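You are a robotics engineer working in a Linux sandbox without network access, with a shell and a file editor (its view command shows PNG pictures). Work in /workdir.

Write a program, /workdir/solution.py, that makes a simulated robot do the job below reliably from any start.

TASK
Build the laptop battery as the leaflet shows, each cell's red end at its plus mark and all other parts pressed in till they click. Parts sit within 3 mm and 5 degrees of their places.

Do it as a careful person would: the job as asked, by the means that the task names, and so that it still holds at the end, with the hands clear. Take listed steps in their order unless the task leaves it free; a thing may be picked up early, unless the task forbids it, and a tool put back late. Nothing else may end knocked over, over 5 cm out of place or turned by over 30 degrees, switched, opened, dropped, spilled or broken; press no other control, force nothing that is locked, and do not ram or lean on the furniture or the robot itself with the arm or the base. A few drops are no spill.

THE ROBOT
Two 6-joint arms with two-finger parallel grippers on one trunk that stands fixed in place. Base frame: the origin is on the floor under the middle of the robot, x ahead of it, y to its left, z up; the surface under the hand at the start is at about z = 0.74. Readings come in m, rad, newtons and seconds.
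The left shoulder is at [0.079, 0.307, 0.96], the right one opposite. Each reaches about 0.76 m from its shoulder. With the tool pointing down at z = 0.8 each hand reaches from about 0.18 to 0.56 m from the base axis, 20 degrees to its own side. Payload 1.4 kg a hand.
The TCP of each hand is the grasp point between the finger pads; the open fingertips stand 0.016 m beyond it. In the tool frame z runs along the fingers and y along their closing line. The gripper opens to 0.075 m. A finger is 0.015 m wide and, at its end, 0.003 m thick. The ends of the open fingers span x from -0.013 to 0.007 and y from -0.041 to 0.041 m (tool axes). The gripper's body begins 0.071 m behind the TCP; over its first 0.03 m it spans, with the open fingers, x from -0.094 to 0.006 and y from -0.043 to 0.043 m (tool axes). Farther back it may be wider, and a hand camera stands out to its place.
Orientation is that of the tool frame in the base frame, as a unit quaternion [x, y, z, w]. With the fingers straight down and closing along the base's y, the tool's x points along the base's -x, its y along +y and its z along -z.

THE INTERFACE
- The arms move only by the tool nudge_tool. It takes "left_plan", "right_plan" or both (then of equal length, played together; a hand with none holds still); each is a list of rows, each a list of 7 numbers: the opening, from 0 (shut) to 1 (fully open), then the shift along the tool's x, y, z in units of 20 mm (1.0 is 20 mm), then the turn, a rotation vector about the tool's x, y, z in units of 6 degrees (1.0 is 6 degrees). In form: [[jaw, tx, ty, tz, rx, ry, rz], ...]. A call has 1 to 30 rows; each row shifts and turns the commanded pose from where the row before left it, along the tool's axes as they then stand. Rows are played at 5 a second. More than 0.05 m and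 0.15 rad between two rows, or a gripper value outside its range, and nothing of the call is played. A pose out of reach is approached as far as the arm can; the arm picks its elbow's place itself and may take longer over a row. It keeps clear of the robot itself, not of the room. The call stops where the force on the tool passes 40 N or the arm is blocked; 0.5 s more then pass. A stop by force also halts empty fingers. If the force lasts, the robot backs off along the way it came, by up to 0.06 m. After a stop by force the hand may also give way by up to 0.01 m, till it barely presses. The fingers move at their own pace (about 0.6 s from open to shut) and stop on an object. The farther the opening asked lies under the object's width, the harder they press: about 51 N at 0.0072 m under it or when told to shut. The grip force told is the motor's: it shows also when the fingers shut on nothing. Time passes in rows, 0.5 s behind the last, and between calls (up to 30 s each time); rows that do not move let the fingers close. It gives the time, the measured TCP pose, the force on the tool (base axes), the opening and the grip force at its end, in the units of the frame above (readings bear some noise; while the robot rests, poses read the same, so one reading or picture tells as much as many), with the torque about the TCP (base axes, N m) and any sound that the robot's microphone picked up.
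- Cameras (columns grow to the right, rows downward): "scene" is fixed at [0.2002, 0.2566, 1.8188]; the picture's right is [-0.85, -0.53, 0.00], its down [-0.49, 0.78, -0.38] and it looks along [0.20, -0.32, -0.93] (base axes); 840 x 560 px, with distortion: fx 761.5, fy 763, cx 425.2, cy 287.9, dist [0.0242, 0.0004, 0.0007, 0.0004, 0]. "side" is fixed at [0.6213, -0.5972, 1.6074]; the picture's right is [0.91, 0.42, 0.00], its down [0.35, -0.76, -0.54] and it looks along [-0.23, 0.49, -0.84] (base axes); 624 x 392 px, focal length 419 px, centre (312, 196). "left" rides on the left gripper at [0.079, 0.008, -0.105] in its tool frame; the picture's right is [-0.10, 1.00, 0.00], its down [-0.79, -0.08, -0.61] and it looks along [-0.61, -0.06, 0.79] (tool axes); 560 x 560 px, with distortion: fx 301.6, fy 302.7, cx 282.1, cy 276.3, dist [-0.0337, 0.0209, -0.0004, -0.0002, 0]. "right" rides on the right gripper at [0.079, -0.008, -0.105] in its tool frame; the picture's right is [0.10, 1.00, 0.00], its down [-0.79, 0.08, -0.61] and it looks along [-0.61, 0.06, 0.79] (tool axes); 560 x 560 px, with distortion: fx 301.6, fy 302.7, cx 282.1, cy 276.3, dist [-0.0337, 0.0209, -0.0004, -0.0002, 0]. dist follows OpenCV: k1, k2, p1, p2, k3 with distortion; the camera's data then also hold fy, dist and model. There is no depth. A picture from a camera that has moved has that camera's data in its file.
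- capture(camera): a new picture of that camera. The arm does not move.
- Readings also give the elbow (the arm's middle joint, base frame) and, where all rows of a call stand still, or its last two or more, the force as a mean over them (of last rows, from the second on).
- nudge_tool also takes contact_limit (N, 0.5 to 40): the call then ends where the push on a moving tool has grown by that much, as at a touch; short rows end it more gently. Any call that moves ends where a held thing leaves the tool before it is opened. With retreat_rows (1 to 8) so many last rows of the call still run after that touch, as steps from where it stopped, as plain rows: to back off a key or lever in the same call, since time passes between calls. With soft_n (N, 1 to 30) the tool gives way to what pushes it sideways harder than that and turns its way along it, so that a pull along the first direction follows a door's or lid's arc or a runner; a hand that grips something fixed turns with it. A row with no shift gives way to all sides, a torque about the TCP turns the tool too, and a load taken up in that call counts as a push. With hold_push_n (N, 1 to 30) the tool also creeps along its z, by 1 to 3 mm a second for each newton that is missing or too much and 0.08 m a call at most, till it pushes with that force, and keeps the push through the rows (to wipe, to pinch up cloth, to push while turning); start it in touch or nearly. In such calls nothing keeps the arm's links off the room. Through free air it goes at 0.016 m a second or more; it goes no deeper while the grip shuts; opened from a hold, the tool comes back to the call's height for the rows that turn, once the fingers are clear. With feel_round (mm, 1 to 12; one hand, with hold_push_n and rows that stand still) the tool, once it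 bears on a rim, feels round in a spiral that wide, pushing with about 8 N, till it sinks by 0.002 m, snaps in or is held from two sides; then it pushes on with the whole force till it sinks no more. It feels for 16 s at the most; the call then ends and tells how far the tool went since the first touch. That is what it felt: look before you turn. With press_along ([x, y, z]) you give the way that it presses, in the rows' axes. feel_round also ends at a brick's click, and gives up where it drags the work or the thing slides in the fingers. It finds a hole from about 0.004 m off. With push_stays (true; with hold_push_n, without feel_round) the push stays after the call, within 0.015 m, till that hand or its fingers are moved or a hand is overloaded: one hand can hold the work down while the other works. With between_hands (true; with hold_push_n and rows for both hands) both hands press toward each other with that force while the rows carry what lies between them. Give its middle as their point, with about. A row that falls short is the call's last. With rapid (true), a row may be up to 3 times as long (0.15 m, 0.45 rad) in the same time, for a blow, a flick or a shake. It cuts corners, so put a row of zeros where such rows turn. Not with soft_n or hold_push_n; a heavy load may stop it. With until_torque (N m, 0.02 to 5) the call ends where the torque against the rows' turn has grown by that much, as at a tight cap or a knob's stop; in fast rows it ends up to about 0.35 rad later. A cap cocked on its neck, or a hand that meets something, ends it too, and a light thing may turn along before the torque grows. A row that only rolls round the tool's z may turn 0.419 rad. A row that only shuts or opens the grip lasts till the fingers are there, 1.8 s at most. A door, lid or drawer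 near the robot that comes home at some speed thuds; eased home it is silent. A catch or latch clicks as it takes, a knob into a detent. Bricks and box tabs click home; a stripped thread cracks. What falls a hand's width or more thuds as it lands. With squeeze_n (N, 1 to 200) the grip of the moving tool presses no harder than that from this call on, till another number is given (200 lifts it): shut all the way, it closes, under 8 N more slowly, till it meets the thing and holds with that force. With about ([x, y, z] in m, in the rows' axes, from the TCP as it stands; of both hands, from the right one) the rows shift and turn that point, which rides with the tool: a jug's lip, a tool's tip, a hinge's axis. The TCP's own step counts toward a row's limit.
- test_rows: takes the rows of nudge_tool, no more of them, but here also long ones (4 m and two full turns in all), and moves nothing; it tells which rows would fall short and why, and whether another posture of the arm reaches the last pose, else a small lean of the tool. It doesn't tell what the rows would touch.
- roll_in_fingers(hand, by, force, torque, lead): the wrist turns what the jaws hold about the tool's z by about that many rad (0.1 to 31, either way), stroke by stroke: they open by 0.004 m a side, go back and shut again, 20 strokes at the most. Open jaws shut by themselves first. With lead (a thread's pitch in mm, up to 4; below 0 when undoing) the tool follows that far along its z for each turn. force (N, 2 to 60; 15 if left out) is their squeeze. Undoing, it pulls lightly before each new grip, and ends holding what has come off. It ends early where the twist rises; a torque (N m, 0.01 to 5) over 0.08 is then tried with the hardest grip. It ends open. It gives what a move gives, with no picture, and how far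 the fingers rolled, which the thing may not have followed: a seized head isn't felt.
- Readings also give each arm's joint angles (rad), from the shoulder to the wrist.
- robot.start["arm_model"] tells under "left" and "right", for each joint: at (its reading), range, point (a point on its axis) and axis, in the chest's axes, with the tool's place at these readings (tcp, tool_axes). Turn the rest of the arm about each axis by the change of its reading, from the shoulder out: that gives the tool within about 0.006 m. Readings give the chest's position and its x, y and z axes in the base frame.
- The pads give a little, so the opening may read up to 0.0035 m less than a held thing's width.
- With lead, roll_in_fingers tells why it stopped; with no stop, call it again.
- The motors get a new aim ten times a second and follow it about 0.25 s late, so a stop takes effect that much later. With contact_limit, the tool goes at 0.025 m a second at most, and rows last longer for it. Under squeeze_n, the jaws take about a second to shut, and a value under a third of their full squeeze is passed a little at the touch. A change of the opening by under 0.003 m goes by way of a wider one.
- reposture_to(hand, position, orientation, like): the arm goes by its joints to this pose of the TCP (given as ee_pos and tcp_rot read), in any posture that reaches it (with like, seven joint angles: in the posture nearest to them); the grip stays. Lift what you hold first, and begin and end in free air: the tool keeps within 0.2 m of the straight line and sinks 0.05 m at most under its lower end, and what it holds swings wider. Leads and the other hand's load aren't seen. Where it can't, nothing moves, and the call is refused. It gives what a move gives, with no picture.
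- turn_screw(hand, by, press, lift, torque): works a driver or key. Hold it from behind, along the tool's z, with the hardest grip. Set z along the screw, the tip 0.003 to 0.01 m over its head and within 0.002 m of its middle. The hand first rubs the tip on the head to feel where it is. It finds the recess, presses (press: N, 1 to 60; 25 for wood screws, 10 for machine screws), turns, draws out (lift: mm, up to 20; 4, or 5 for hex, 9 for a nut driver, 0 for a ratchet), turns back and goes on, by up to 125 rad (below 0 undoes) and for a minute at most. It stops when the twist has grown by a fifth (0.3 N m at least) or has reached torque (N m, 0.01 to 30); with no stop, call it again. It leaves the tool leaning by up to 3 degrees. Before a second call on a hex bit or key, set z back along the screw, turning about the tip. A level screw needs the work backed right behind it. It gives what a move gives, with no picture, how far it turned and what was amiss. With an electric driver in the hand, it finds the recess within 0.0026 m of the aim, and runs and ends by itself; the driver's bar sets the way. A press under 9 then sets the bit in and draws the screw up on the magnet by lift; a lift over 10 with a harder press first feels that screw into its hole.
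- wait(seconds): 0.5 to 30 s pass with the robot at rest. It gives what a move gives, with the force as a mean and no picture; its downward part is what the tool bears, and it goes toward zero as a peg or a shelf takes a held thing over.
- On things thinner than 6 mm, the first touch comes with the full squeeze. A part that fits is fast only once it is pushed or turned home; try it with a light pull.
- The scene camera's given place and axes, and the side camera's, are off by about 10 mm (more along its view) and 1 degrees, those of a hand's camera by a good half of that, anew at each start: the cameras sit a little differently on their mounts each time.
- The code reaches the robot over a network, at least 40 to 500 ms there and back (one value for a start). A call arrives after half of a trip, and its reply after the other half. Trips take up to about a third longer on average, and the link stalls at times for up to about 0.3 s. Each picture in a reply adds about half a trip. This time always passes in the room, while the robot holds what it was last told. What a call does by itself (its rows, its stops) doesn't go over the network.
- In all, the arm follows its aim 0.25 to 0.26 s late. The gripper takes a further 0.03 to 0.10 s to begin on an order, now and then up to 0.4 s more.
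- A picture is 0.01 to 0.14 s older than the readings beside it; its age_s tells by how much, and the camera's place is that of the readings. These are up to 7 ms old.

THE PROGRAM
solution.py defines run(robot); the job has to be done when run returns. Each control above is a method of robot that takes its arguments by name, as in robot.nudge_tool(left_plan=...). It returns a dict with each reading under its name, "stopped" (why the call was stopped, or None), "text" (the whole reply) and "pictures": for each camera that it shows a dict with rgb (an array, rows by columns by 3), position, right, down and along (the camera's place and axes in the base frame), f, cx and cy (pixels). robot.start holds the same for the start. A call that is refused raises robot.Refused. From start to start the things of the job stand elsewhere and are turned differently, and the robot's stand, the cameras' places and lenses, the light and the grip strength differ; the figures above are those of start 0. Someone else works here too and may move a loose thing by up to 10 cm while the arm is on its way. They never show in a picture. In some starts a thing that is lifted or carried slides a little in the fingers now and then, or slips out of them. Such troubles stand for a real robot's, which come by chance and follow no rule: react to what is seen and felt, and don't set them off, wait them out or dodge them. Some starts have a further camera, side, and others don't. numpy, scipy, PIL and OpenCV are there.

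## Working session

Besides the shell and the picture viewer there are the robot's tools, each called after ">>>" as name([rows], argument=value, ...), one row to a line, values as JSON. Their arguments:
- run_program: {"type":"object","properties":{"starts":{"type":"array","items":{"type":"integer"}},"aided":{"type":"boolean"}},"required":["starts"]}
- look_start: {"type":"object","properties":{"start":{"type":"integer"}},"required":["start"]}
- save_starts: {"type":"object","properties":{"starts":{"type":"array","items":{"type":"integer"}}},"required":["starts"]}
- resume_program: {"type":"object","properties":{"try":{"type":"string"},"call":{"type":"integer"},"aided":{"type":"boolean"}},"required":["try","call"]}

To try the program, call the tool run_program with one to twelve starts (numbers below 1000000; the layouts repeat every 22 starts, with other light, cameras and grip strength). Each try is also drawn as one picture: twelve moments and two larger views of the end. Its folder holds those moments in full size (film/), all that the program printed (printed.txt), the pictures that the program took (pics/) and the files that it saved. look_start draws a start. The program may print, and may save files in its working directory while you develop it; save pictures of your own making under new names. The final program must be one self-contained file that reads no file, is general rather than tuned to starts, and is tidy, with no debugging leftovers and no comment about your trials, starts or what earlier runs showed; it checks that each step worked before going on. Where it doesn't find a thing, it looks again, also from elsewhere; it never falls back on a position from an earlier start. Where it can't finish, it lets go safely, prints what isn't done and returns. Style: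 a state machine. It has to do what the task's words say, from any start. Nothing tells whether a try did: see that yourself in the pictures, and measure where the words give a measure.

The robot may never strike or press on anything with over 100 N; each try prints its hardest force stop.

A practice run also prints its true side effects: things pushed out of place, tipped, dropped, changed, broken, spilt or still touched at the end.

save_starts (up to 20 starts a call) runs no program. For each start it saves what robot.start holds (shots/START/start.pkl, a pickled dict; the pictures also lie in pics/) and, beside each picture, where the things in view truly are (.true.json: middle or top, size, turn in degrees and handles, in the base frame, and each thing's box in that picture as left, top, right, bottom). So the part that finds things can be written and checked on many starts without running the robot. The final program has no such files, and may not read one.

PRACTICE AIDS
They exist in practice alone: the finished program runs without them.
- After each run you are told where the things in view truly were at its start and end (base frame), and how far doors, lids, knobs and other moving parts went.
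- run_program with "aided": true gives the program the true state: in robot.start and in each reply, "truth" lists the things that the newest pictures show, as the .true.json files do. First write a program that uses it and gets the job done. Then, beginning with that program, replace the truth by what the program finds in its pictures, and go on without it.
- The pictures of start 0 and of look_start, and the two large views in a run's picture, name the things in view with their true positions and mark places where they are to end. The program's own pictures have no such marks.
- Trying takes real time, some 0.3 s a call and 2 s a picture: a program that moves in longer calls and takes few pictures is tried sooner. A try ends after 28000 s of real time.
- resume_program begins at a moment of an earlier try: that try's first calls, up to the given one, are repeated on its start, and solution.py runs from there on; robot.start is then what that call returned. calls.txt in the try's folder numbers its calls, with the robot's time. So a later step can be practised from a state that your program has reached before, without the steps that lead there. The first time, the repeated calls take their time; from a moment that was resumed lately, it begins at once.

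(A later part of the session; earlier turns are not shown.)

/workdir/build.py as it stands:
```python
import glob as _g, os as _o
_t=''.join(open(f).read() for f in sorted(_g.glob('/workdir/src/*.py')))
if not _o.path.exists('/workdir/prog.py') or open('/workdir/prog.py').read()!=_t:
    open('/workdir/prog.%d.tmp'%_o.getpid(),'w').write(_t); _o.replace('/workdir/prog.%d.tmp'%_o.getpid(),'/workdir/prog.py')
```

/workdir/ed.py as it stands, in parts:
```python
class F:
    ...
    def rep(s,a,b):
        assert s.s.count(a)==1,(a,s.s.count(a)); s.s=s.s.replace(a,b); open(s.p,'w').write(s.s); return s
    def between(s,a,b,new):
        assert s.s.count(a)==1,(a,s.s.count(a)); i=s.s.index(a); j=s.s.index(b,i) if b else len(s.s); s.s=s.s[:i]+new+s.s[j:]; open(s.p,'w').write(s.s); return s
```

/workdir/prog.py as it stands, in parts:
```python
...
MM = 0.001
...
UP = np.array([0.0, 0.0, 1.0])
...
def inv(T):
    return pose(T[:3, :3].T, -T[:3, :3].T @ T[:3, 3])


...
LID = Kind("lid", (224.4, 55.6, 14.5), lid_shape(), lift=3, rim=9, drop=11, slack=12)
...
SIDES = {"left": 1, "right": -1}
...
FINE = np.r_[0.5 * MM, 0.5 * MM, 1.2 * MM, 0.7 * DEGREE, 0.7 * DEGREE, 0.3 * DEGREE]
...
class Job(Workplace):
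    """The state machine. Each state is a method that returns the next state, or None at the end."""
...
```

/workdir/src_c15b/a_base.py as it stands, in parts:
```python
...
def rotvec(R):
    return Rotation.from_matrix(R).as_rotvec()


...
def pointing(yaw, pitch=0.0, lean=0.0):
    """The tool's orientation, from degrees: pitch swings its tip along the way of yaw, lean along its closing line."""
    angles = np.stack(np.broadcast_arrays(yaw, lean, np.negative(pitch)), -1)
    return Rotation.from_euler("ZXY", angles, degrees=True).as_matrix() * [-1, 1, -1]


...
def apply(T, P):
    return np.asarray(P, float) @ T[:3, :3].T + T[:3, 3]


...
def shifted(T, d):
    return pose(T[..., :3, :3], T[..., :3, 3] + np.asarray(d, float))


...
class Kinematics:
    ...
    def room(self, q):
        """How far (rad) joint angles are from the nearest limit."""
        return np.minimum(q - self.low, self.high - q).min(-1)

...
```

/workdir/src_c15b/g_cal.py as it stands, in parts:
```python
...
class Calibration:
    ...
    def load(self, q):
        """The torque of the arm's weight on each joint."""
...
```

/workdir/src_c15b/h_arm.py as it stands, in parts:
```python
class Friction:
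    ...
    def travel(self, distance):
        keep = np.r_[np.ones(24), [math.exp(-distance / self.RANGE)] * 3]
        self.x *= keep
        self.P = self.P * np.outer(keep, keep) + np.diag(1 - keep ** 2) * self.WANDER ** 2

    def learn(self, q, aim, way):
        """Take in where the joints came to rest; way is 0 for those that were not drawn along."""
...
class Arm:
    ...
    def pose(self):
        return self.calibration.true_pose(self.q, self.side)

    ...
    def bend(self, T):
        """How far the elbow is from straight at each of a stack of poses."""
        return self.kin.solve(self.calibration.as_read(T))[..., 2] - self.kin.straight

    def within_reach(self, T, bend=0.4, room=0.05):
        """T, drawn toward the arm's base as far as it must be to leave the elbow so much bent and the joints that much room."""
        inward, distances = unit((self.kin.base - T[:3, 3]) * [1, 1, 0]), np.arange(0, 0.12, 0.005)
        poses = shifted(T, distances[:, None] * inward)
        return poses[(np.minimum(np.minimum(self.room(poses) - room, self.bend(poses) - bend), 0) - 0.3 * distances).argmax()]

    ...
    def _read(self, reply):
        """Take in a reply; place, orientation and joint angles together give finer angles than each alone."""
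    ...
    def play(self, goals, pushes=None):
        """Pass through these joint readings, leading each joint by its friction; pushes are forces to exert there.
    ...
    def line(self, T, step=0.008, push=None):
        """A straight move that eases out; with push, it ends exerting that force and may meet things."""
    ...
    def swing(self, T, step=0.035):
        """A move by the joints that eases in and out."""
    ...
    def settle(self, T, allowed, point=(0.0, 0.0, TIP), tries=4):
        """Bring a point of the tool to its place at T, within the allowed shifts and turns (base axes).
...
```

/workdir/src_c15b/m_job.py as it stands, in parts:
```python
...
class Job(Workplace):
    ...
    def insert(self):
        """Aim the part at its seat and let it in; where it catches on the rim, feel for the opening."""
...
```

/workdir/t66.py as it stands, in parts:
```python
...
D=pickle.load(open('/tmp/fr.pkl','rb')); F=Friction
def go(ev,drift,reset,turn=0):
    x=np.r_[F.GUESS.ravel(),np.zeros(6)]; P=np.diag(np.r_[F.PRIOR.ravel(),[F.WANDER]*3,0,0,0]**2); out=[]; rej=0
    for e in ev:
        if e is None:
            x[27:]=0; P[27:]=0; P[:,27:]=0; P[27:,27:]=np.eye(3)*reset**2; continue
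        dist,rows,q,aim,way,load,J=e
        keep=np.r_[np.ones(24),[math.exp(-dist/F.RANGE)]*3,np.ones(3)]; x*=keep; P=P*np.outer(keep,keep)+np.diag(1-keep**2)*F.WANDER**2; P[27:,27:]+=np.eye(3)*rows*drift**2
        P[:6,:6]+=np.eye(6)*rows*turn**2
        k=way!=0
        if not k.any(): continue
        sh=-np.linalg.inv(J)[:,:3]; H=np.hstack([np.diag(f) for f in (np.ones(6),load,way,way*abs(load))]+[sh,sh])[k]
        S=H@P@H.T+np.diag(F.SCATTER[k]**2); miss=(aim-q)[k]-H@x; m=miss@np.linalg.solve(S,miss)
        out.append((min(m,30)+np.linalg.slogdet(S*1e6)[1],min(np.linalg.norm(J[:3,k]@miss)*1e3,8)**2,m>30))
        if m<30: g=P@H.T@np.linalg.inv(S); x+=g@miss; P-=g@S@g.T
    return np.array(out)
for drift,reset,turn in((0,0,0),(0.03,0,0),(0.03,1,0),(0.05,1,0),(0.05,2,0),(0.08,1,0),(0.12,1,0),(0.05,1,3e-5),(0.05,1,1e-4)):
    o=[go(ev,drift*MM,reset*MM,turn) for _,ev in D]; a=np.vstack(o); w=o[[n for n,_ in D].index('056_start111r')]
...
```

```bash
cd /workdir; python - <<'E'
s=open('t66.py').read()
s=s.replace("def go(ev,drift,reset,turn=0):","def go(ev,drift,reset,turn=0,back=0,gate=30):").replace("x[27:]=0; P[27:]=0;","P[:6,:6]+=np.eye(6)*back**2; x[27:]=0; P[27:]=0;").replace("if m<30","if m<gate")
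s=s[:s.index('for drift,reset')]+'''
for a_ in ((0,0,4e-5,0),(0,0,7e-5,0),(0,0,1e-4,0),(0,0,1.5e-4,0),(0,0,2.5e-4,0),(0,0,1e-4,3e-3),(0,0,1e-4,6e-3),(0.03,1,7e-5,3e-3),(0.03,1,1e-4,3e-3),(0,0,1e-4,3e-3,60)):
    o=[go(ev,a_[0]*MM,a_[1]*MM,*a_[2:]) for _,ev in D]; a=np.vstack(o); w=o[[n for n,_ in D].index('056_start111r')]
    print(a_,'nll %.3f rms %.2f rej %.3f | 111r rms %.2f rej %.3f'%(a[:,0].mean(),a[:,1].mean()**.5,a[:,2].mean(),w[:,1].mean()**.5,w[:,2].mean()))
'''
open('t66.py','w').write(s)
E
python t66.py
```

```text
(0, 0, 4e-05, 0) nll 15.612 rms 2.60 rej 0.035 | 111r rms 2.88 rej 0.080
(0, 0, 7e-05, 0) nll 15.481 rms 2.56 rej 0.032 | 111r rms 2.69 rej 0.059
(0, 0, 0.0001, 0) nll 15.450 rms 2.55 rej 0.032 | 111r rms 2.67 rej 0.059
(0, 0, 0.00015, 0) nll 15.405 rms 2.53 rej 0.029 | 111r rms 2.51 rej 0.042
(0, 0, 0.00025, 0) nll 15.424 rms 2.53 rej 0.027 | 111r rms 2.44 rej 0.035
(0, 0, 0.0001, 0.003) nll 15.369 rms 2.52 rej 0.029 | 111r rms 2.30 rej 0.027
(0, 0, 0.0001, 0.006) nll 15.366 rms 2.52 rej 0.029 | 111r rms 2.26 rej 0.027
(0.03, 1, 7e-05, 0.003) nll 15.273 rms 2.45 rej 0.029 | 111r rms 2.23 rej 0.024
(0.03, 1, 0.0001, 0.003) nll 15.275 rms 2.46 rej 0.028 | 111r rms 2.24 rej 0.024
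(0, 0, 0.0001, 0.003, 60) nll 15.403 rms 2.54 rej 0.028 | 111r rms 2.31 rej 0.026
```

```bash
cd /workdir; cat > /tmp/e.py <<'E'
import sys; sys.path.insert(0,'/workdir')
from ed import F
f=F('h_arm')
f.rep('''    For each joint an offset and a friction, both with a part that goes with the load; and a shift of the
    whole aim that wanders with the way commanded."""''','''    For each joint an offset and a friction, both with a part that goes with the load; a shift of the whole aim
    that wanders with the way commanded; and a drift, since the robot rounds its aim at each row."""''')
f.rep('''    WANDER, RANGE = 1.3 * MM, 25 * MM
''','''    DRIFT = np.r_[[7e-5] * 6, np.zeros(21), [0.03 * MM] * 3]
    WANDER, RANGE = 1.3 * MM, 25 * MM
''')
f.rep('''np.zeros(3)]
        self.P = np.diag(np.r_[self.PRIOR.ravel(), [self.WANDER] * 3] ** 2)''','''np.zeros(6)]
        self.P = np.diag(np.r_[self.PRIOR.ravel(), [self.WANDER] * 3, np.zeros(3)] ** 2)''')
f.rep('''[:, :3]])

    def lead''','''[:, :3]] * 2)

    def lead''')
f.between('    def travel(self, distance):','    def learn(','''    def travel(self, distance, rows):
        keep = np.r_[np.ones(24), [math.exp(-distance / self.RANGE)] * 3, np.ones(3)]
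        self.x *= keep
        self.P = self.P * np.outer(keep, keep) + np.diag((1 - keep ** 2) * self.WANDER ** 2 + rows * self.DRIFT ** 2)

    def restart(self):
        """Forget the drift, as the aim has been set anew."""
        keep = np.arange(30) < 27
        self.x *= keep
        self.P = self.P * np.outer(keep, keep) + np.diag(1500 * self.DRIFT ** 2)

''')
f.rep("self.friction.travel(distance)","self.friction.travel(distance, count)")
f.rep('''        self.command, self.way = T, np.zeros(6)
''','''        self.command, self.way = T, np.zeros(6)
        self.friction.restart()
''')
f.rep('''        The wrist alone is finer than the whole arm, so it is used where it will do."""
        for attempt''','''        The wrist alone is finer than the whole arm, so it is used where it will do. A joint that sticks is urged harder."""
        urge = np.zeros(6)
        for attempt''')
f.rep('''            self.play([self.q + step])
''','''            before, urge = self.q, urge * (urge * step > 0)
            self.play([before + step + urge])
            urge = np.clip(urge + step, -self.URGE, self.URGE) * (abs(self.q - before) < 0.3 * abs(step))
''')
f.rep('''    STIFFNESS = np.array([80.0, 80.0, 80.0, 12.0, 12.0, 12.0])
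''','''    STIFFNESS, URGE = np.array([80.0, 80.0, 80.0, 12.0, 12.0, 12.0]), 0.005
''')
E
python /tmp/e.py; cat ed.py; diff src_c15b/h_arm.py src/h_arm.py
cat > solution.py <<'E'
exec(open('/workdir/dev.py').read())
def run(robot):
    rg=np.random.default_rng(int(abs(robot.start['left_ee_pos'][0])*1e4)); out=[]
    job=Job(robot)
    for arm in job.arms:
        side=SIDES[arm.hand]
        for k in range(36):
            if k%6==0:
                base=pose(pointing(rg.uniform(-90,90)*0+side*rg.uniform(-80,20),rg.uniform(-5,15)),(rg.uniform(.33,.42),side*rg.uniform(0,.12),0.86))
                base=arm.within_reach(base); arm.swing(base)
            T=shifted(base,rg.uniform(-.02,.02,3)*[1,1,0])
            arm.line(shifted(T,UP*0.005),0.012)
            arm.line(shifted(T,UP*MM),0.004)
            v=k%3; arm.URGE=(0,0.002,0.006)[v]; pt=(0,0,0.012); n=[0]; play=arm.play; ms=[]
            def miss(): now=arm.pose; return np.r_[apply(T,pt)-apply(now,pt),rotvec(T[:3,:3]@now[:3,:3].T)]/FINE
            def p(*a,**kw): r=play(*a,**kw); ms.append(miss()); return r
            ms.append(miss()); arm.play=p; arm.settle(T,FINE,pt,4); del arm.play
            out.append((v,ms))
        job.arm=arm; arm.swing(pose(pointing(side*35),(0.24,side*0.43,0.97)))
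    pickle.dump(out,open('out.pkl','wb'))
E
```

```text
class F:
    def __init__(s,name): s.p='/workdir/src/%s.py'%name; s.s=open(s.p).read()
    def rep(s,a,b):
        assert s.s.count(a)==1,(a,s.s.count(a)); s.s=s.s.replace(a,b); open(s.p,'w').write(s.s); return s
    def between(s,a,b,new):
        assert s.s.count(a)==1,(a,s.s.count(a)); i=s.s.index(a); j=s.s.index(b,i) if b else len(s.s); s.s=s.s[:i]+new+s.s[j:]; open(s.p,'w').write(s.s); return s
6,7c6,7
<     For each joint an offset and a friction, both with a part that goes with the load; and a shift of the
<     whole aim that wanders with the way commanded."""
---
>     For each joint an offset and a friction, both with a part that goes with the load; a shift of the whole aim
>     that wanders with the way commanded; and a drift, since the robot rounds its aim at each row."""
11a12
>     DRIFT = np.r_[[7e-5] * 6, np.zeros(21), [0.03 * MM] * 3]
16,17c17,18
<         self.x = np.r_[self.GUESS.ravel(), np.zeros(3)]
<         self.P = np.diag(np.r_[self.PRIOR.ravel(), [self.WANDER] * 3] ** 2)
---
>         self.x = np.r_[self.GUESS.ravel(), np.zeros(6)]
>         self.P = np.diag(np.r_[self.PRIOR.ravel(), [self.WANDER] * 3, np.zeros(3)] ** 2)
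22c23
<                          + [-np.linalg.inv(self.kin.jacobian(q))[:, :3]])
---
>                          + [-np.linalg.inv(self.kin.jacobian(q))[:, :3]] * 2)
27,28c28,29
<     def travel(self, distance):
<         keep = np.r_[np.ones(24), [math.exp(-distance / self.RANGE)] * 3]
---
>     def travel(self, distance, rows):
>         keep = np.r_[np.ones(24), [math.exp(-distance / self.RANGE)] * 3, np.ones(3)]
30c31,37
<         self.P = self.P * np.outer(keep, keep) + np.diag(1 - keep ** 2) * self.WANDER ** 2
---
>         self.P = self.P * np.outer(keep, keep) + np.diag((1 - keep ** 2) * self.WANDER ** 2 + rows * self.DRIFT ** 2)
> 
>     def restart(self):
>         """Forget the drift, as the aim has been set anew."""
>         keep = np.arange(30) < 27
>         self.x *= keep
>         self.P = self.P * np.outer(keep, keep) + np.diag(1500 * self.DRIFT ** 2)
79c86
<     STIFFNESS = np.array([80.0, 80.0, 80.0, 12.0, 12.0, 12.0])
---
>     STIFFNESS, URGE = np.array([80.0, 80.0, 80.0, 12.0, 12.0, 12.0]), 0.005
152c159
<         self.friction.travel(distance)
---
>         self.friction.travel(distance, count)
173a181
>         self.friction.restart()
236c244,245
<         The wrist alone is finer than the whole arm, so it is used where it will do."""
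---
>         The wrist alone is finer than the whole arm, so it is used where it will do. A joint that sticks is urged harder."""
>         urge = np.zeros(6)
246c255,257
<             self.play([self.q + step])
---
>             before, urge = self.q, urge * (urge * step > 0)
>             self.play([before + step + urge])
>             urge = np.clip(urge + step, -self.URGE, self.URGE) * (abs(self.q - before) < 0.3 * abs(step))
```

>>> run_program(starts=[1,2,3], aided=true)

```text
start 1: the program crashed; ended at 56 s after 37 calls; force stops 0; side effects: none; picture: runs/057_start1/film.png
truly, at the start (base frame, m): green cell middle [0.25, 0.07, 0.749], turned -178.0 degrees; green cell middle [0.268, 0.245, 0.749], turned -125.0 degrees; green cell middle [0.331, 0.218, 0.752], turned -84.0 degrees; green cell middle [0.376, 0.175, 0.753], turned -90.0 degrees; green cell middle [0.418, 0.175, 0.753], turned -90.0 degrees; green cell middle [0.531, 0.207, 0.749], turned -29.0 degrees; orange contact plate middle [0.536, -0.22, 0.749], turned 80.0 degrees; orange contact plate middle [0.336, -0.25, 0.749], turned 94.0 degrees; orange contact plate middle [0.284, -0.215, 0.749], turned 114.0 degrees; orange contact plate middle [0.417, -0.335, 0.749], turned -51.0 degrees; green protection board middle [0.202, -0.145, 0.748], turned 53.0 degrees; white connector block middle [0.357, -0.295, 0.749], turned -8.0 degrees; blue charge gauge middle [0.276, 0.032, 0.748], turned 155.0 degrees; yellow heat sensor middle [0.293, -0.172, 0.748], turned -6.0 degrees; black battery lid middle [0.519, -0.016, 0.749], turned -84.0 degrees; red locking tab middle [0.283, -0.277, 0.748], turned -39.0 degrees
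truly, at the end (base frame, m): green cell middle [0.25, 0.07, 0.749], turned -178.0 degrees; green cell middle [0.268, 0.245, 0.749], turned -125.0 degrees; green cell middle [0.331, 0.218, 0.752], turned -84.0 degrees; green cell middle [0.376, 0.175, 0.753], turned -90.0 degrees; green cell middle [0.418, 0.175, 0.753], turned -90.0 degrees; green cell middle [0.531, 0.207, 0.749], turned -29.0 degrees; orange contact plate middle [0.536, -0.22, 0.749], turned 80.0 degrees; orange contact plate middle [0.336, -0.25, 0.749], turned 94.0 degrees; orange contact plate middle [0.284, -0.215, 0.749], turned 114.0 degrees; orange contact plate middle [0.417, -0.335, 0.749], turned -51.0 degrees; green protection board middle [0.202, -0.145, 0.748], turned 53.0 degrees; white connector block middle [0.357, -0.295, 0.749], turned -8.0 degrees; blue charge gauge middle [0.276, 0.032, 0.748], turned 155.0 degrees; yellow heat sensor middle [0.293, -0.172, 0.748], turned -6.0 degrees; black battery lid middle [0.519, -0.016, 0.749], turned -84.0 degrees; red locking tab middle [0.283, -0.277, 0.748], turned -39.0 degrees
Traceback (most recent call last):
  File "solution.py", line 10, in run
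    base=arm.within_reach(base); arm.swing(base)
                                 ~~~~~~~~~^^^^^^
  File "/workdir/prog.py", line 1409, in swing
    if not self.play([self.q + s * (goal - self.q) for s in np.cumsum(speeds) / speeds.sum()]):
           ~~~~~~~~~^^^^^^^^^^^^^^^^^^^^^^^^^^^^^^^^^^^^^^^^^^^^^^^^^^^^^^^^^^^^^^^^^^^^^^^^^^
  File "/workdir/prog.py", line 1369, in play
    if not self._send(rows + [[self.jaw] + [0.0] * 6] * (1 + (abs(goals[-1] - start).max() > 0.15))):
           ~~~~~~~~~~^^^^^^^^^^^^^^^^^^^^^^^^^^^^^^^^^^^^^^^^^^^^^^^^^^^^^^^^^^^^^^^^^^^^^^^^^^^^^^^
  File "/workdir/prog.py", line 1339, in _send
    self.let_be()
    ~~~~~~~~~~~^^
  File "/workdir/prog.py", line 1349, in let_be
    self._read(self.robot.reposture_to(hand=self.hand, position=T[:3, 3].tolist(),
               ~~~~~~~~~~~~~~~~~~~~~~~^^^^^^^^^^^^^^^^^^^^^^^^^^^^^^^^^^^^^^^^^^^^
Refused: it found no way there; nothing moved

start 2: the program crashed; ended at 143 s after 116 calls; force stops 0; side effects: none; picture: runs/057_start2/film.png
truly, at the start (base frame, m): green cell middle [0.251, 0.184, 0.749], turned -176.0 degrees; green cell middle [0.298, 0.257, 0.753], turned -75.0 degrees; green cell middle [0.364, 0.33, 0.749], turned 180.0 degrees; green cell middle [0.428, 0.185, 0.753], turned 119.0 degrees; green cell middle [0.544, 0.179, 0.749], turned 174.0 degrees; green cell middle [0.613, 0.24, 0.749], turned 138.0 degrees; orange contact plate middle [0.539, -0.177, 0.753], turned -76.0 degrees; orange contact plate middle [0.416, -0.23, 0.749], turned 74.0 degrees; orange contact plate middle [0.31, -0.042, 0.749], turned -10.0 degrees; orange contact plate middle [0.338, -0.144, 0.749], turned 159.0 degrees; green protection board middle [0.3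, 0.106, 0.748], turned -47.0 degrees; white connector block middle [0.257, -0.063, 0.749], turned 170.0 degrees; blue charge gauge middle [0.242, 0.081, 0.748], turned 101.0 degrees; yellow heat sensor middle [0.382, 0.157, 0.748], turned 158.0 degrees; black battery lid middle [0.57, 0.021, 0.749], turned -89.0 degrees; red locking tab middle [0.261, -0.117, 0.748], turned 97.0 degrees
truly, at the end (base frame, m): green cell middle [0.251, 0.184, 0.749], turned -176.0 degrees; green cell middle [0.298, 0.257, 0.753], turned -75.0 degrees; green cell middle [0.364, 0.33, 0.749], turned 180.0 degrees; green cell middle [0.428, 0.185, 0.753], turned 119.0 degrees; green cell middle [0.544, 0.179, 0.749], turned 174.0 degrees; green cell middle [0.613, 0.24, 0.749], turned 138.0 degrees; orange contact plate middle [0.539, -0.177, 0.753], turned -76.0 degrees; orange contact plate middle [0.416, -0.23, 0.749], turned 74.0 degrees; orange contact plate middle [0.31, -0.042, 0.749], turned -10.0 degrees; orange contact plate middle [0.338, -0.144, 0.749], turned 159.0 degrees; green protection board middle [0.3, 0.106, 0.748], turned -47.0 degrees; white connector block middle [0.257, -0.063, 0.749], turned 170.0 degrees; blue charge gauge middle [0.242, 0.081, 0.748], turned 101.0 degrees; yellow heat sensor middle [0.382, 0.157, 0.748], turned 158.0 degrees; black battery lid middle [0.57, 0.021, 0.749], turned -89.0 degrees; red locking tab middle [0.261, -0.117, 0.748], turned 97.0 degrees
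Traceback (most recent call last):
  File "solution.py", line 12, in run
    arm.line(shifted(T,UP*0.005),0.012)
    ~~~~~~~~^^^^^^^^^^^^^^^^^^^^^^^^^^^
  File "/workdir/prog.py", line 1401, in line
    raise Jolt("the arm does not get to its goal")
prog.Jolt: the arm does not get to its goal

start 3: the program crashed; ended at 6 s after 6 calls; force stops 0; side effects: none; picture: runs/057_start3/film.png
truly, at the start (base frame, m): green cell middle [0.245, 0.287, 0.749], turned 41.0 degrees; green cell middle [0.32, 0.327, 0.751], turned 88.0 degrees; green cell middle [0.384, 0.275, 0.753], turned -90.0 degrees; green cell middle [0.426, 0.275, 0.753], turned -90.0 degrees; green cell middle [0.468, 0.275, 0.753], turned -90.0 degrees; green cell middle [0.579, 0.242, 0.749], turned 26.0 degrees; orange contact plate middle [0.461, 0.011, 0.749], turned 159.0 degrees; orange contact plate middle [0.345, 0.029, 0.749], turned 161.0 degrees; orange contact plate middle [0.614, 0.145, 0.749], turned 138.0 degrees; orange contact plate middle [0.426, -0.139, 0.749], turned -21.0 degrees; green protection board middle [0.367, -0.209, 0.748], turned 10.0 degrees; white connector block middle [0.31, -0.016, 0.749], turned 101.0 degrees; blue charge gauge middle [0.257, -0.23, 0.748], turned 24.0 degrees; yellow heat sensor middle [0.325, 0.168, 0.748], turned 85.0 degrees; black battery lid middle [0.53, 0.071, 0.749], turned -86.0 degrees; red locking tab middle [0.25, -0.05, 0.748], turned -7.0 degrees
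truly, at the end (base frame, m): green cell middle [0.245, 0.287, 0.749], turned 41.0 degrees; green cell middle [0.32, 0.327, 0.751], turned 88.0 degrees; green cell middle [0.384, 0.275, 0.753], turned -90.0 degrees; green cell middle [0.426, 0.275, 0.753], turned -90.0 degrees; green cell middle [0.468, 0.275, 0.753], turned -90.0 degrees; green cell middle [0.579, 0.242, 0.749], turned 26.0 degrees; orange contact plate middle [0.461, 0.011, 0.749], turned 159.0 degrees; orange contact plate middle [0.345, 0.029, 0.749], turned 161.0 degrees; orange contact plate middle [0.614, 0.145, 0.749], turned 138.0 degrees; orange contact plate middle [0.426, -0.139, 0.749], turned -21.0 degrees; green protection board middle [0.367, -0.209, 0.748], turned 10.0 degrees; white connector block middle [0.31, -0.016, 0.749], turned 101.0 degrees; blue charge gauge middle [0.257, -0.23, 0.748], turned 24.0 degrees; yellow heat sensor middle [0.325, 0.168, 0.748], turned 85.0 degrees; black battery lid middle [0.53, 0.071, 0.749], turned -86.0 degrees; red locking tab middle [0.25, -0.05, 0.748], turned -7.0 degrees
Traceback (most recent call last):
  File "solution.py", line 10, in run
    base=arm.within_reach(base); arm.swing(base)
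                                 ~~~~~~~~~^^^^^^
  File "/workdir/prog.py", line 1410, in swing
    self.line(T, 0.015)
    ~~~~~~~~~^^^^^^^^^^
  File "/workdir/prog.py", line 1401, in line
    raise Jolt("the arm does not get to its goal")
prog.Jolt: the arm does not get to its goal
```

```bash
cd /workdir; cat > /tmp/e.py <<'E'
import sys; sys.path.insert(0,'/workdir')
from ed import F
f=F('h_arm')
f.rep('''        self._read(self.robot.reposture_to(hand=self.hand, position=T[:3, 3].tolist(),
                                           orientation=Rotation.from_matrix(T[:3, :3]).as_quat().tolist()))
        self.command, self.way = T, np.zeros(6)
        self.friction.restart()
''','''        self.command, self.way = T, np.zeros(6)
        self.friction.restart()
        self._read(self.robot.reposture_to(hand=self.hand, position=T[:3, 3].tolist(),
                                           orientation=Rotation.from_matrix(T[:3, :3]).as_quat().tolist()))
''')
E
python /tmp/e.py; tail -3 runs/057_start3/calls.txt; tail -3 runs/057_start1/calls.txt; grep -n "def pointing" -A8 src/*.py; cat > /tmp/x.py <<'E'
exec(open('/workdir/dev.py').read())
for s in (1,2,3):
    st=pickle.load(open('/workdir/shots/%d/start.pkl'%s,'rb')); print(st['chest position'],st['left_ee_pos'],st['right_ee_pos'])
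E
python /tmp/x.py
```

```text
4 4.8 s reposture_to
5 5.6 s nudge_tool
6 6.4 s reposture_to
34 52.1 s nudge_tool
35 53.3 s nudge_tool
36 55.2 s nudge_tool
src/a_base.py:46:def pointing(yaw, pitch=0.0, lean=0.0):
src/a_base.py-47-    """The tool's orientation, from degrees: pitch swings its tip along the way of yaw, lean along its closing line."""
src/a_base.py-48-    angles = np.stack(np.broadcast_arrays(yaw, lean, np.negative(pitch)), -1)
src/a_base.py-49-    return Rotation.from_euler("ZXY", angles, degrees=True).as_matrix() * [-1, 1, -1]
src/a_base.py-50-
src/a_base.py-51-
src/a_base.py-52-def levelled(R):
src/a_base.py-53-    """An orientation, turned so that its steepest axis is upright."""
src/a_base.py-54-    steepest = R[:, abs(R[2]).argmax()]
[-0.0, -0.0001, 0.9602] [0.2505, 0.1114, 1.0194] [0.3014, -0.1443, 0.9881]
[-0.0001, 0.0, 0.9599] [0.3425, 0.2018, 0.9595] [0.3092, -0.1224, 0.9603]
[-0.0, -0.0, 0.9599] [0.3379, 0.2052, 0.988] [0.2581, -0.0865, 1.0151]
```

```bash
cd /workdir; python - <<'E'
s=open('solution.py').read()
s=s.replace("    for arm in job.arms:\n        side=SIDES[arm.hand]\n","    for arm in job.arms[::-1]:\n        side=SIDES[arm.hand]; job.use(arm)\n")
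s=s.replace("                base=pose(","                while 1:\n                  base=pose(").replace("                base=arm.within_reach(base); arm.swing(base)","                  if arm.room(base)>0.3 and arm.bend(base)>0.5: break\n                arm.swing(base)")
s=s.replace("        job.arm=arm; arm.swing(pose(pointing(side*35),(0.24,side*0.43,0.97)))\n    pickle","            pickle")
open('solution.py','w').write(s)
E
cat solution.py
```

```text
exec(open('/workdir/dev.py').read())
def run(robot):
    rg=np.random.default_rng(int(abs(robot.start['left_ee_pos'][0])*1e4)); out=[]
    job=Job(robot)
    for arm in job.arms[::-1]:
        side=SIDES[arm.hand]; job.use(arm)
        for k in range(36):
            if k%6==0:
                while 1:
                  base=pose(pointing(rg.uniform(-90,90)*0+side*rg.uniform(-80,20),rg.uniform(-5,15)),(rg.uniform(.33,.42),side*rg.uniform(0,.12),0.86))
                  if arm.room(base)>0.3 and arm.bend(base)>0.5: break
                arm.swing(base)
            T=shifted(base,rg.uniform(-.02,.02,3)*[1,1,0])
            arm.line(shifted(T,UP*0.005),0.012)
            arm.line(shifted(T,UP*MM),0.004)
            v=k%3; arm.URGE=(0,0.002,0.006)[v]; pt=(0,0,0.012); n=[0]; play=arm.play; ms=[]
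            def miss(): now=arm.pose; return np.r_[apply(T,pt)-apply(now,pt),rotvec(T[:3,:3]@now[:3,:3].T)]/FINE
            def p(*a,**kw): r=play(*a,**kw); ms.append(miss()); return r
            ms.append(miss()); arm.play=p; arm.settle(T,FINE,pt,4); del arm.play
            out.append((v,ms))
            pickle.dump(out,open('out.pkl','wb'))
```

>>> run_program(starts=[1,2,3], aided=true)

```text
start 1: the program ran to its end; ended at 508 s after 331 calls; force stops 0; side effects: none; picture: runs/058_start1/film.png
truly, at the start (base frame, m): green cell middle [0.25, 0.07, 0.749], turned -178.0 degrees; green cell middle [0.268, 0.245, 0.749], turned -125.0 degrees; green cell middle [0.331, 0.218, 0.752], turned -84.0 degrees; green cell middle [0.376, 0.175, 0.753], turned -90.0 degrees; green cell middle [0.418, 0.175, 0.753], turned -90.0 degrees; green cell middle [0.531, 0.207, 0.749], turned -29.0 degrees; orange contact plate middle [0.536, -0.22, 0.749], turned 80.0 degrees; orange contact plate middle [0.336, -0.25, 0.749], turned 94.0 degrees; orange contact plate middle [0.284, -0.215, 0.749], turned 114.0 degrees; orange contact plate middle [0.417, -0.335, 0.749], turned -51.0 degrees; green protection board middle [0.202, -0.145, 0.748], turned 53.0 degrees; white connector block middle [0.357, -0.295, 0.749], turned -8.0 degrees; blue charge gauge middle [0.276, 0.032, 0.748], turned 155.0 degrees; yellow heat sensor middle [0.293, -0.172, 0.748], turned -6.0 degrees; black battery lid middle [0.519, -0.016, 0.749], turned -84.0 degrees; red locking tab middle [0.283, -0.277, 0.748], turned -39.0 degrees
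truly, at the end (base frame, m): green cell middle [0.25, 0.07, 0.749], turned -178.0 degrees; green cell middle [0.268, 0.245, 0.749], turned -125.0 degrees; green cell middle [0.331, 0.218, 0.752], turned -84.0 degrees; green cell middle [0.376, 0.175, 0.753], turned -90.0 degrees; green cell middle [0.418, 0.175, 0.753], turned -90.0 degrees; green cell middle [0.531, 0.207, 0.749], turned -29.0 degrees; orange contact plate middle [0.536, -0.22, 0.749], turned 80.0 degrees; orange contact plate middle [0.336, -0.25, 0.749], turned 94.0 degrees; orange contact plate middle [0.284, -0.215, 0.749], turned 114.0 degrees; orange contact plate middle [0.417, -0.335, 0.749], turned -51.0 degrees; green protection board middle [0.202, -0.145, 0.748], turned 53.0 degrees; white connector block middle [0.357, -0.295, 0.749], turned -8.0 degrees; blue charge gauge middle [0.276, 0.032, 0.748], turned 155.0 degrees; yellow heat sensor middle [0.293, -0.172, 0.748], turned -6.0 degrees; black battery lid middle [0.519, -0.016, 0.749], turned -84.0 degrees; red locking tab middle [0.283, -0.277, 0.748], turned -39.0 degrees

start 2: the program ran to its end; ended at 381 s after 304 calls; force stops 0; side effects: none; picture: runs/058_start2/film.png
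truly, at the start (base frame, m): green cell middle [0.251, 0.184, 0.749], turned -176.0 degrees; green cell middle [0.298, 0.257, 0.753], turned -75.0 degrees; green cell middle [0.364, 0.33, 0.749], turned 180.0 degrees; green cell middle [0.428, 0.185, 0.753], turned 119.0 degrees; green cell middle [0.544, 0.179, 0.749], turned 174.0 degrees; green cell middle [0.613, 0.24, 0.749], turned 138.0 degrees; orange contact plate middle [0.539, -0.177, 0.753], turned -76.0 degrees; orange contact plate middle [0.416, -0.23, 0.749], turned 74.0 degrees; orange contact plate middle [0.31, -0.042, 0.749], turned -10.0 degrees; orange contact plate middle [0.338, -0.144, 0.749], turned 159.0 degrees; green protection board middle [0.3, 0.106, 0.748], turned -47.0 degrees; white connector block middle [0.257, -0.063, 0.749], turned 170.0 degrees; blue charge gauge middle [0.242, 0.081, 0.748], turned 101.0 degrees; yellow heat sensor middle [0.382, 0.157, 0.748], turned 158.0 degrees; black battery lid middle [0.57, 0.021, 0.749], turned -89.0 degrees; red locking tab middle [0.261, -0.117, 0.748], turned 97.0 degrees
truly, at the end (base frame, m): green cell middle [0.251, 0.184, 0.749], turned -176.0 degrees; green cell middle [0.298, 0.257, 0.753], turned -75.0 degrees; green cell middle [0.364, 0.33, 0.749], turned 180.0 degrees; green cell middle [0.428, 0.185, 0.753], turned 119.0 degrees; green cell middle [0.544, 0.179, 0.749], turned 174.0 degrees; green cell middle [0.613, 0.24, 0.749], turned 138.0 degrees; orange contact plate middle [0.539, -0.177, 0.753], turned -76.0 degrees; orange contact plate middle [0.416, -0.23, 0.749], turned 74.0 degrees; orange contact plate middle [0.31, -0.042, 0.749], turned -10.0 degrees; orange contact plate middle [0.338, -0.144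, 0.749], turned 159.0 degrees; green protection board middle [0.3, 0.106, 0.748], turned -47.0 degrees; white connector block middle [0.257, -0.063, 0.749], turned 170.0 degrees; blue charge gauge middle [0.242, 0.081, 0.748], turned 101.0 degrees; yellow heat sensor middle [0.382, 0.157, 0.748], turned 158.0 degrees; black battery lid middle [0.57, 0.021, 0.749], turned -89.0 degrees; red locking tab middle [0.261, -0.117, 0.748], turned 97.0 degrees

start 3: the program ran to its end; ended at 398 s after 310 calls; force stops 0; side effects: none; picture: runs/058_start3/film.png
truly, at the start (base frame, m): green cell middle [0.245, 0.287, 0.749], turned 41.0 degrees; green cell middle [0.32, 0.327, 0.751], turned 88.0 degrees; green cell middle [0.384, 0.275, 0.753], turned -90.0 degrees; green cell middle [0.426, 0.275, 0.753], turned -90.0 degrees; green cell middle [0.468, 0.275, 0.753], turned -90.0 degrees; green cell middle [0.579, 0.242, 0.749], turned 26.0 degrees; orange contact plate middle [0.461, 0.011, 0.749], turned 159.0 degrees; orange contact plate middle [0.345, 0.029, 0.749], turned 161.0 degrees; orange contact plate middle [0.614, 0.145, 0.749], turned 138.0 degrees; orange contact plate middle [0.426, -0.139, 0.749], turned -21.0 degrees; green protection board middle [0.367, -0.209, 0.748], turned 10.0 degrees; white connector block middle [0.31, -0.016, 0.749], turned 101.0 degrees; blue charge gauge middle [0.257, -0.23, 0.748], turned 24.0 degrees; yellow heat sensor middle [0.325, 0.168, 0.748], turned 85.0 degrees; black battery lid middle [0.53, 0.071, 0.749], turned -86.0 degrees; red locking tab middle [0.25, -0.05, 0.748], turned -7.0 degrees
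truly, at the end (base frame, m): green cell middle [0.245, 0.287, 0.749], turned 41.0 degrees; green cell middle [0.32, 0.327, 0.751], turned 88.0 degrees; green cell middle [0.384, 0.275, 0.753], turned -90.0 degrees; green cell middle [0.426, 0.275, 0.753], turned -90.0 degrees; green cell middle [0.468, 0.275, 0.753], turned -90.0 degrees; green cell middle [0.579, 0.242, 0.749], turned 26.0 degrees; orange contact plate middle [0.461, 0.011, 0.749], turned 159.0 degrees; orange contact plate middle [0.345, 0.029, 0.749], turned 161.0 degrees; orange contact plate middle [0.614, 0.145, 0.749], turned 138.0 degrees; orange contact plate middle [0.426, -0.139, 0.749], turned -21.0 degrees; green protection board middle [0.367, -0.209, 0.748], turned 10.0 degrees; white connector block middle [0.31, -0.016, 0.749], turned 101.0 degrees; blue charge gauge middle [0.257, -0.23, 0.748], turned 24.0 degrees; yellow heat sensor middle [0.325, 0.168, 0.748], turned 85.0 degrees; black battery lid middle [0.53, 0.071, 0.749], turned -86.0 degrees; red locking tab middle [0.25, -0.05, 0.748], turned -7.0 degrees
```

```bash
cd /workdir; cat > t67.py <<'E'
import pickle,glob,numpy as np,sys
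np.set_printoptions(precision=2,suppress=True)
D=sum([pickle.load(open(f,'rb')) for f in glob.glob('runs/%s*/out.pkl'%sys.argv[1])],[])
for v in sorted({d[0] for d in D}):
    M=np.array([ms+[ms[-1]]*(7-len(ms)) for u,ms in D if u==v])
    print(v,len(M))
    for k in range(5):
        m=M[:,k]; h=np.hypot(m[:,0],m[:,1])*0.5
        print('  ',k,'ok %.2f'%(abs(m).max(1)<1).mean(),'rms',np.sqrt((m**2).mean(0))*[.5,.5,1.2,.7,.7,.3],'h>1: %.2f h>1.5 %.2f'%((h>1).mean(),(h>1.5).mean()))
E
python t67.py 058
```

```text
0 72
   0 ok 0.12 rms [0.96 0.7  1.57 0.15 0.16 0.12] h>1: 0.39 h>1.5 0.11
   1 ok 0.46 rms [0.67 0.52 1.01 0.13 0.17 0.1 ] h>1: 0.22 h>1.5 0.07
   2 ok 0.62 rms [0.48 0.46 0.97 0.13 0.15 0.1 ] h>1: 0.11 h>1.5 0.03
   3 ok 0.72 rms [0.57 0.47 0.89 0.12 0.16 0.09] h>1: 0.14 h>1.5 0.04
   4 ok 0.82 rms [0.42 0.37 0.7  0.11 0.15 0.08] h>1: 0.10 h>1.5 0.01
1 72
   0 ok 0.11 rms [0.84 0.6  1.88 0.13 0.15 0.11] h>1: 0.32 h>1.5 0.11
   1 ok 0.36 rms [0.75 0.55 1.04 0.14 0.16 0.1 ] h>1: 0.25 h>1.5 0.08
   2 ok 0.56 rms [0.69 0.53 1.05 0.15 0.18 0.1 ] h>1: 0.17 h>1.5 0.10
   3 ok 0.69 rms [0.58 0.45 0.69 0.14 0.19 0.1 ] h>1: 0.11 h>1.5 0.04
   4 ok 0.81 rms [0.38 0.35 0.68 0.12 0.16 0.09] h>1: 0.04 h>1.5 0.00
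2 72
   0 ok 0.12 rms [1.11 0.92 1.79 0.15 0.18 0.11] h>1: 0.49 h>1.5 0.22
   1 ok 0.38 rms [0.71 0.53 0.89 0.14 0.17 0.1 ] h>1: 0.29 h>1.5 0.08
   2 ok 0.62 rms [0.81 0.62 1.08 0.16 0.22 0.09] h>1: 0.19 h>1.5 0.08
   3 ok 0.72 rms [0.71 0.44 0.89 0.14 0.18 0.09] h>1: 0.18 h>1.5 0.08
   4 ok 0.79 rms [0.51 0.4  0.67 0.11 0.14 0.09] h>1: 0.10 h>1.5 0.03
```

```bash
cd /workdir; for d in src_c10 src_c11 src_c12 src_c13 src_c14; do grep -h "LID: (" $d/*.py | cut -c1-150; done
```

```text
        self.ways[:, :2, 3] += MM * np.array({LID: (1.2, 0.3), CELL: (0, 1.8)}.get(kind, 0))
        self.ways[:, :2, 3] += MM * np.array({LID: (1.2, 0.6), CELL: (0, 1.8)}.get(kind, 0))
        self.ways[:, :2, 3] += MM * np.array({LID: (1.2, 0.1), CELL: (0, 1.8)}.get(kind, 0))
        self.ways[:, :2, 3] += MM * np.array({LID: (1.2, 0.1), CELL: (0, 1.8)}.get(kind, 0))
        self.ways[:, :2, 3] += MM * np.array({LID: (1.2, 0.1), CELL: (0, 1.8)}.get(kind, 0))
```

```bash
cd /workdir; cat > /tmp/e.py <<'E'
import sys; sys.path.insert(0,'/workdir')
from ed import F
F('h_arm').rep("12.0, 12.0, 12.0]), 0.005","12.0, 12.0, 12.0]), 0.002")
F('e_parts').rep("LID: (1.2, 0.1)","LID: (1.2, -0.35)")
F('m_job').rep("inv(self.hold)[:3, 3], 3)","inv(self.hold)[:3, 3], 7 if kind is LID else 5)")
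E
python /tmp/e.py; python build.py; cp sol_wrap.py solution.py; cat solution.py
```

```text
exec(open('/workdir/wrap.py').read())
```

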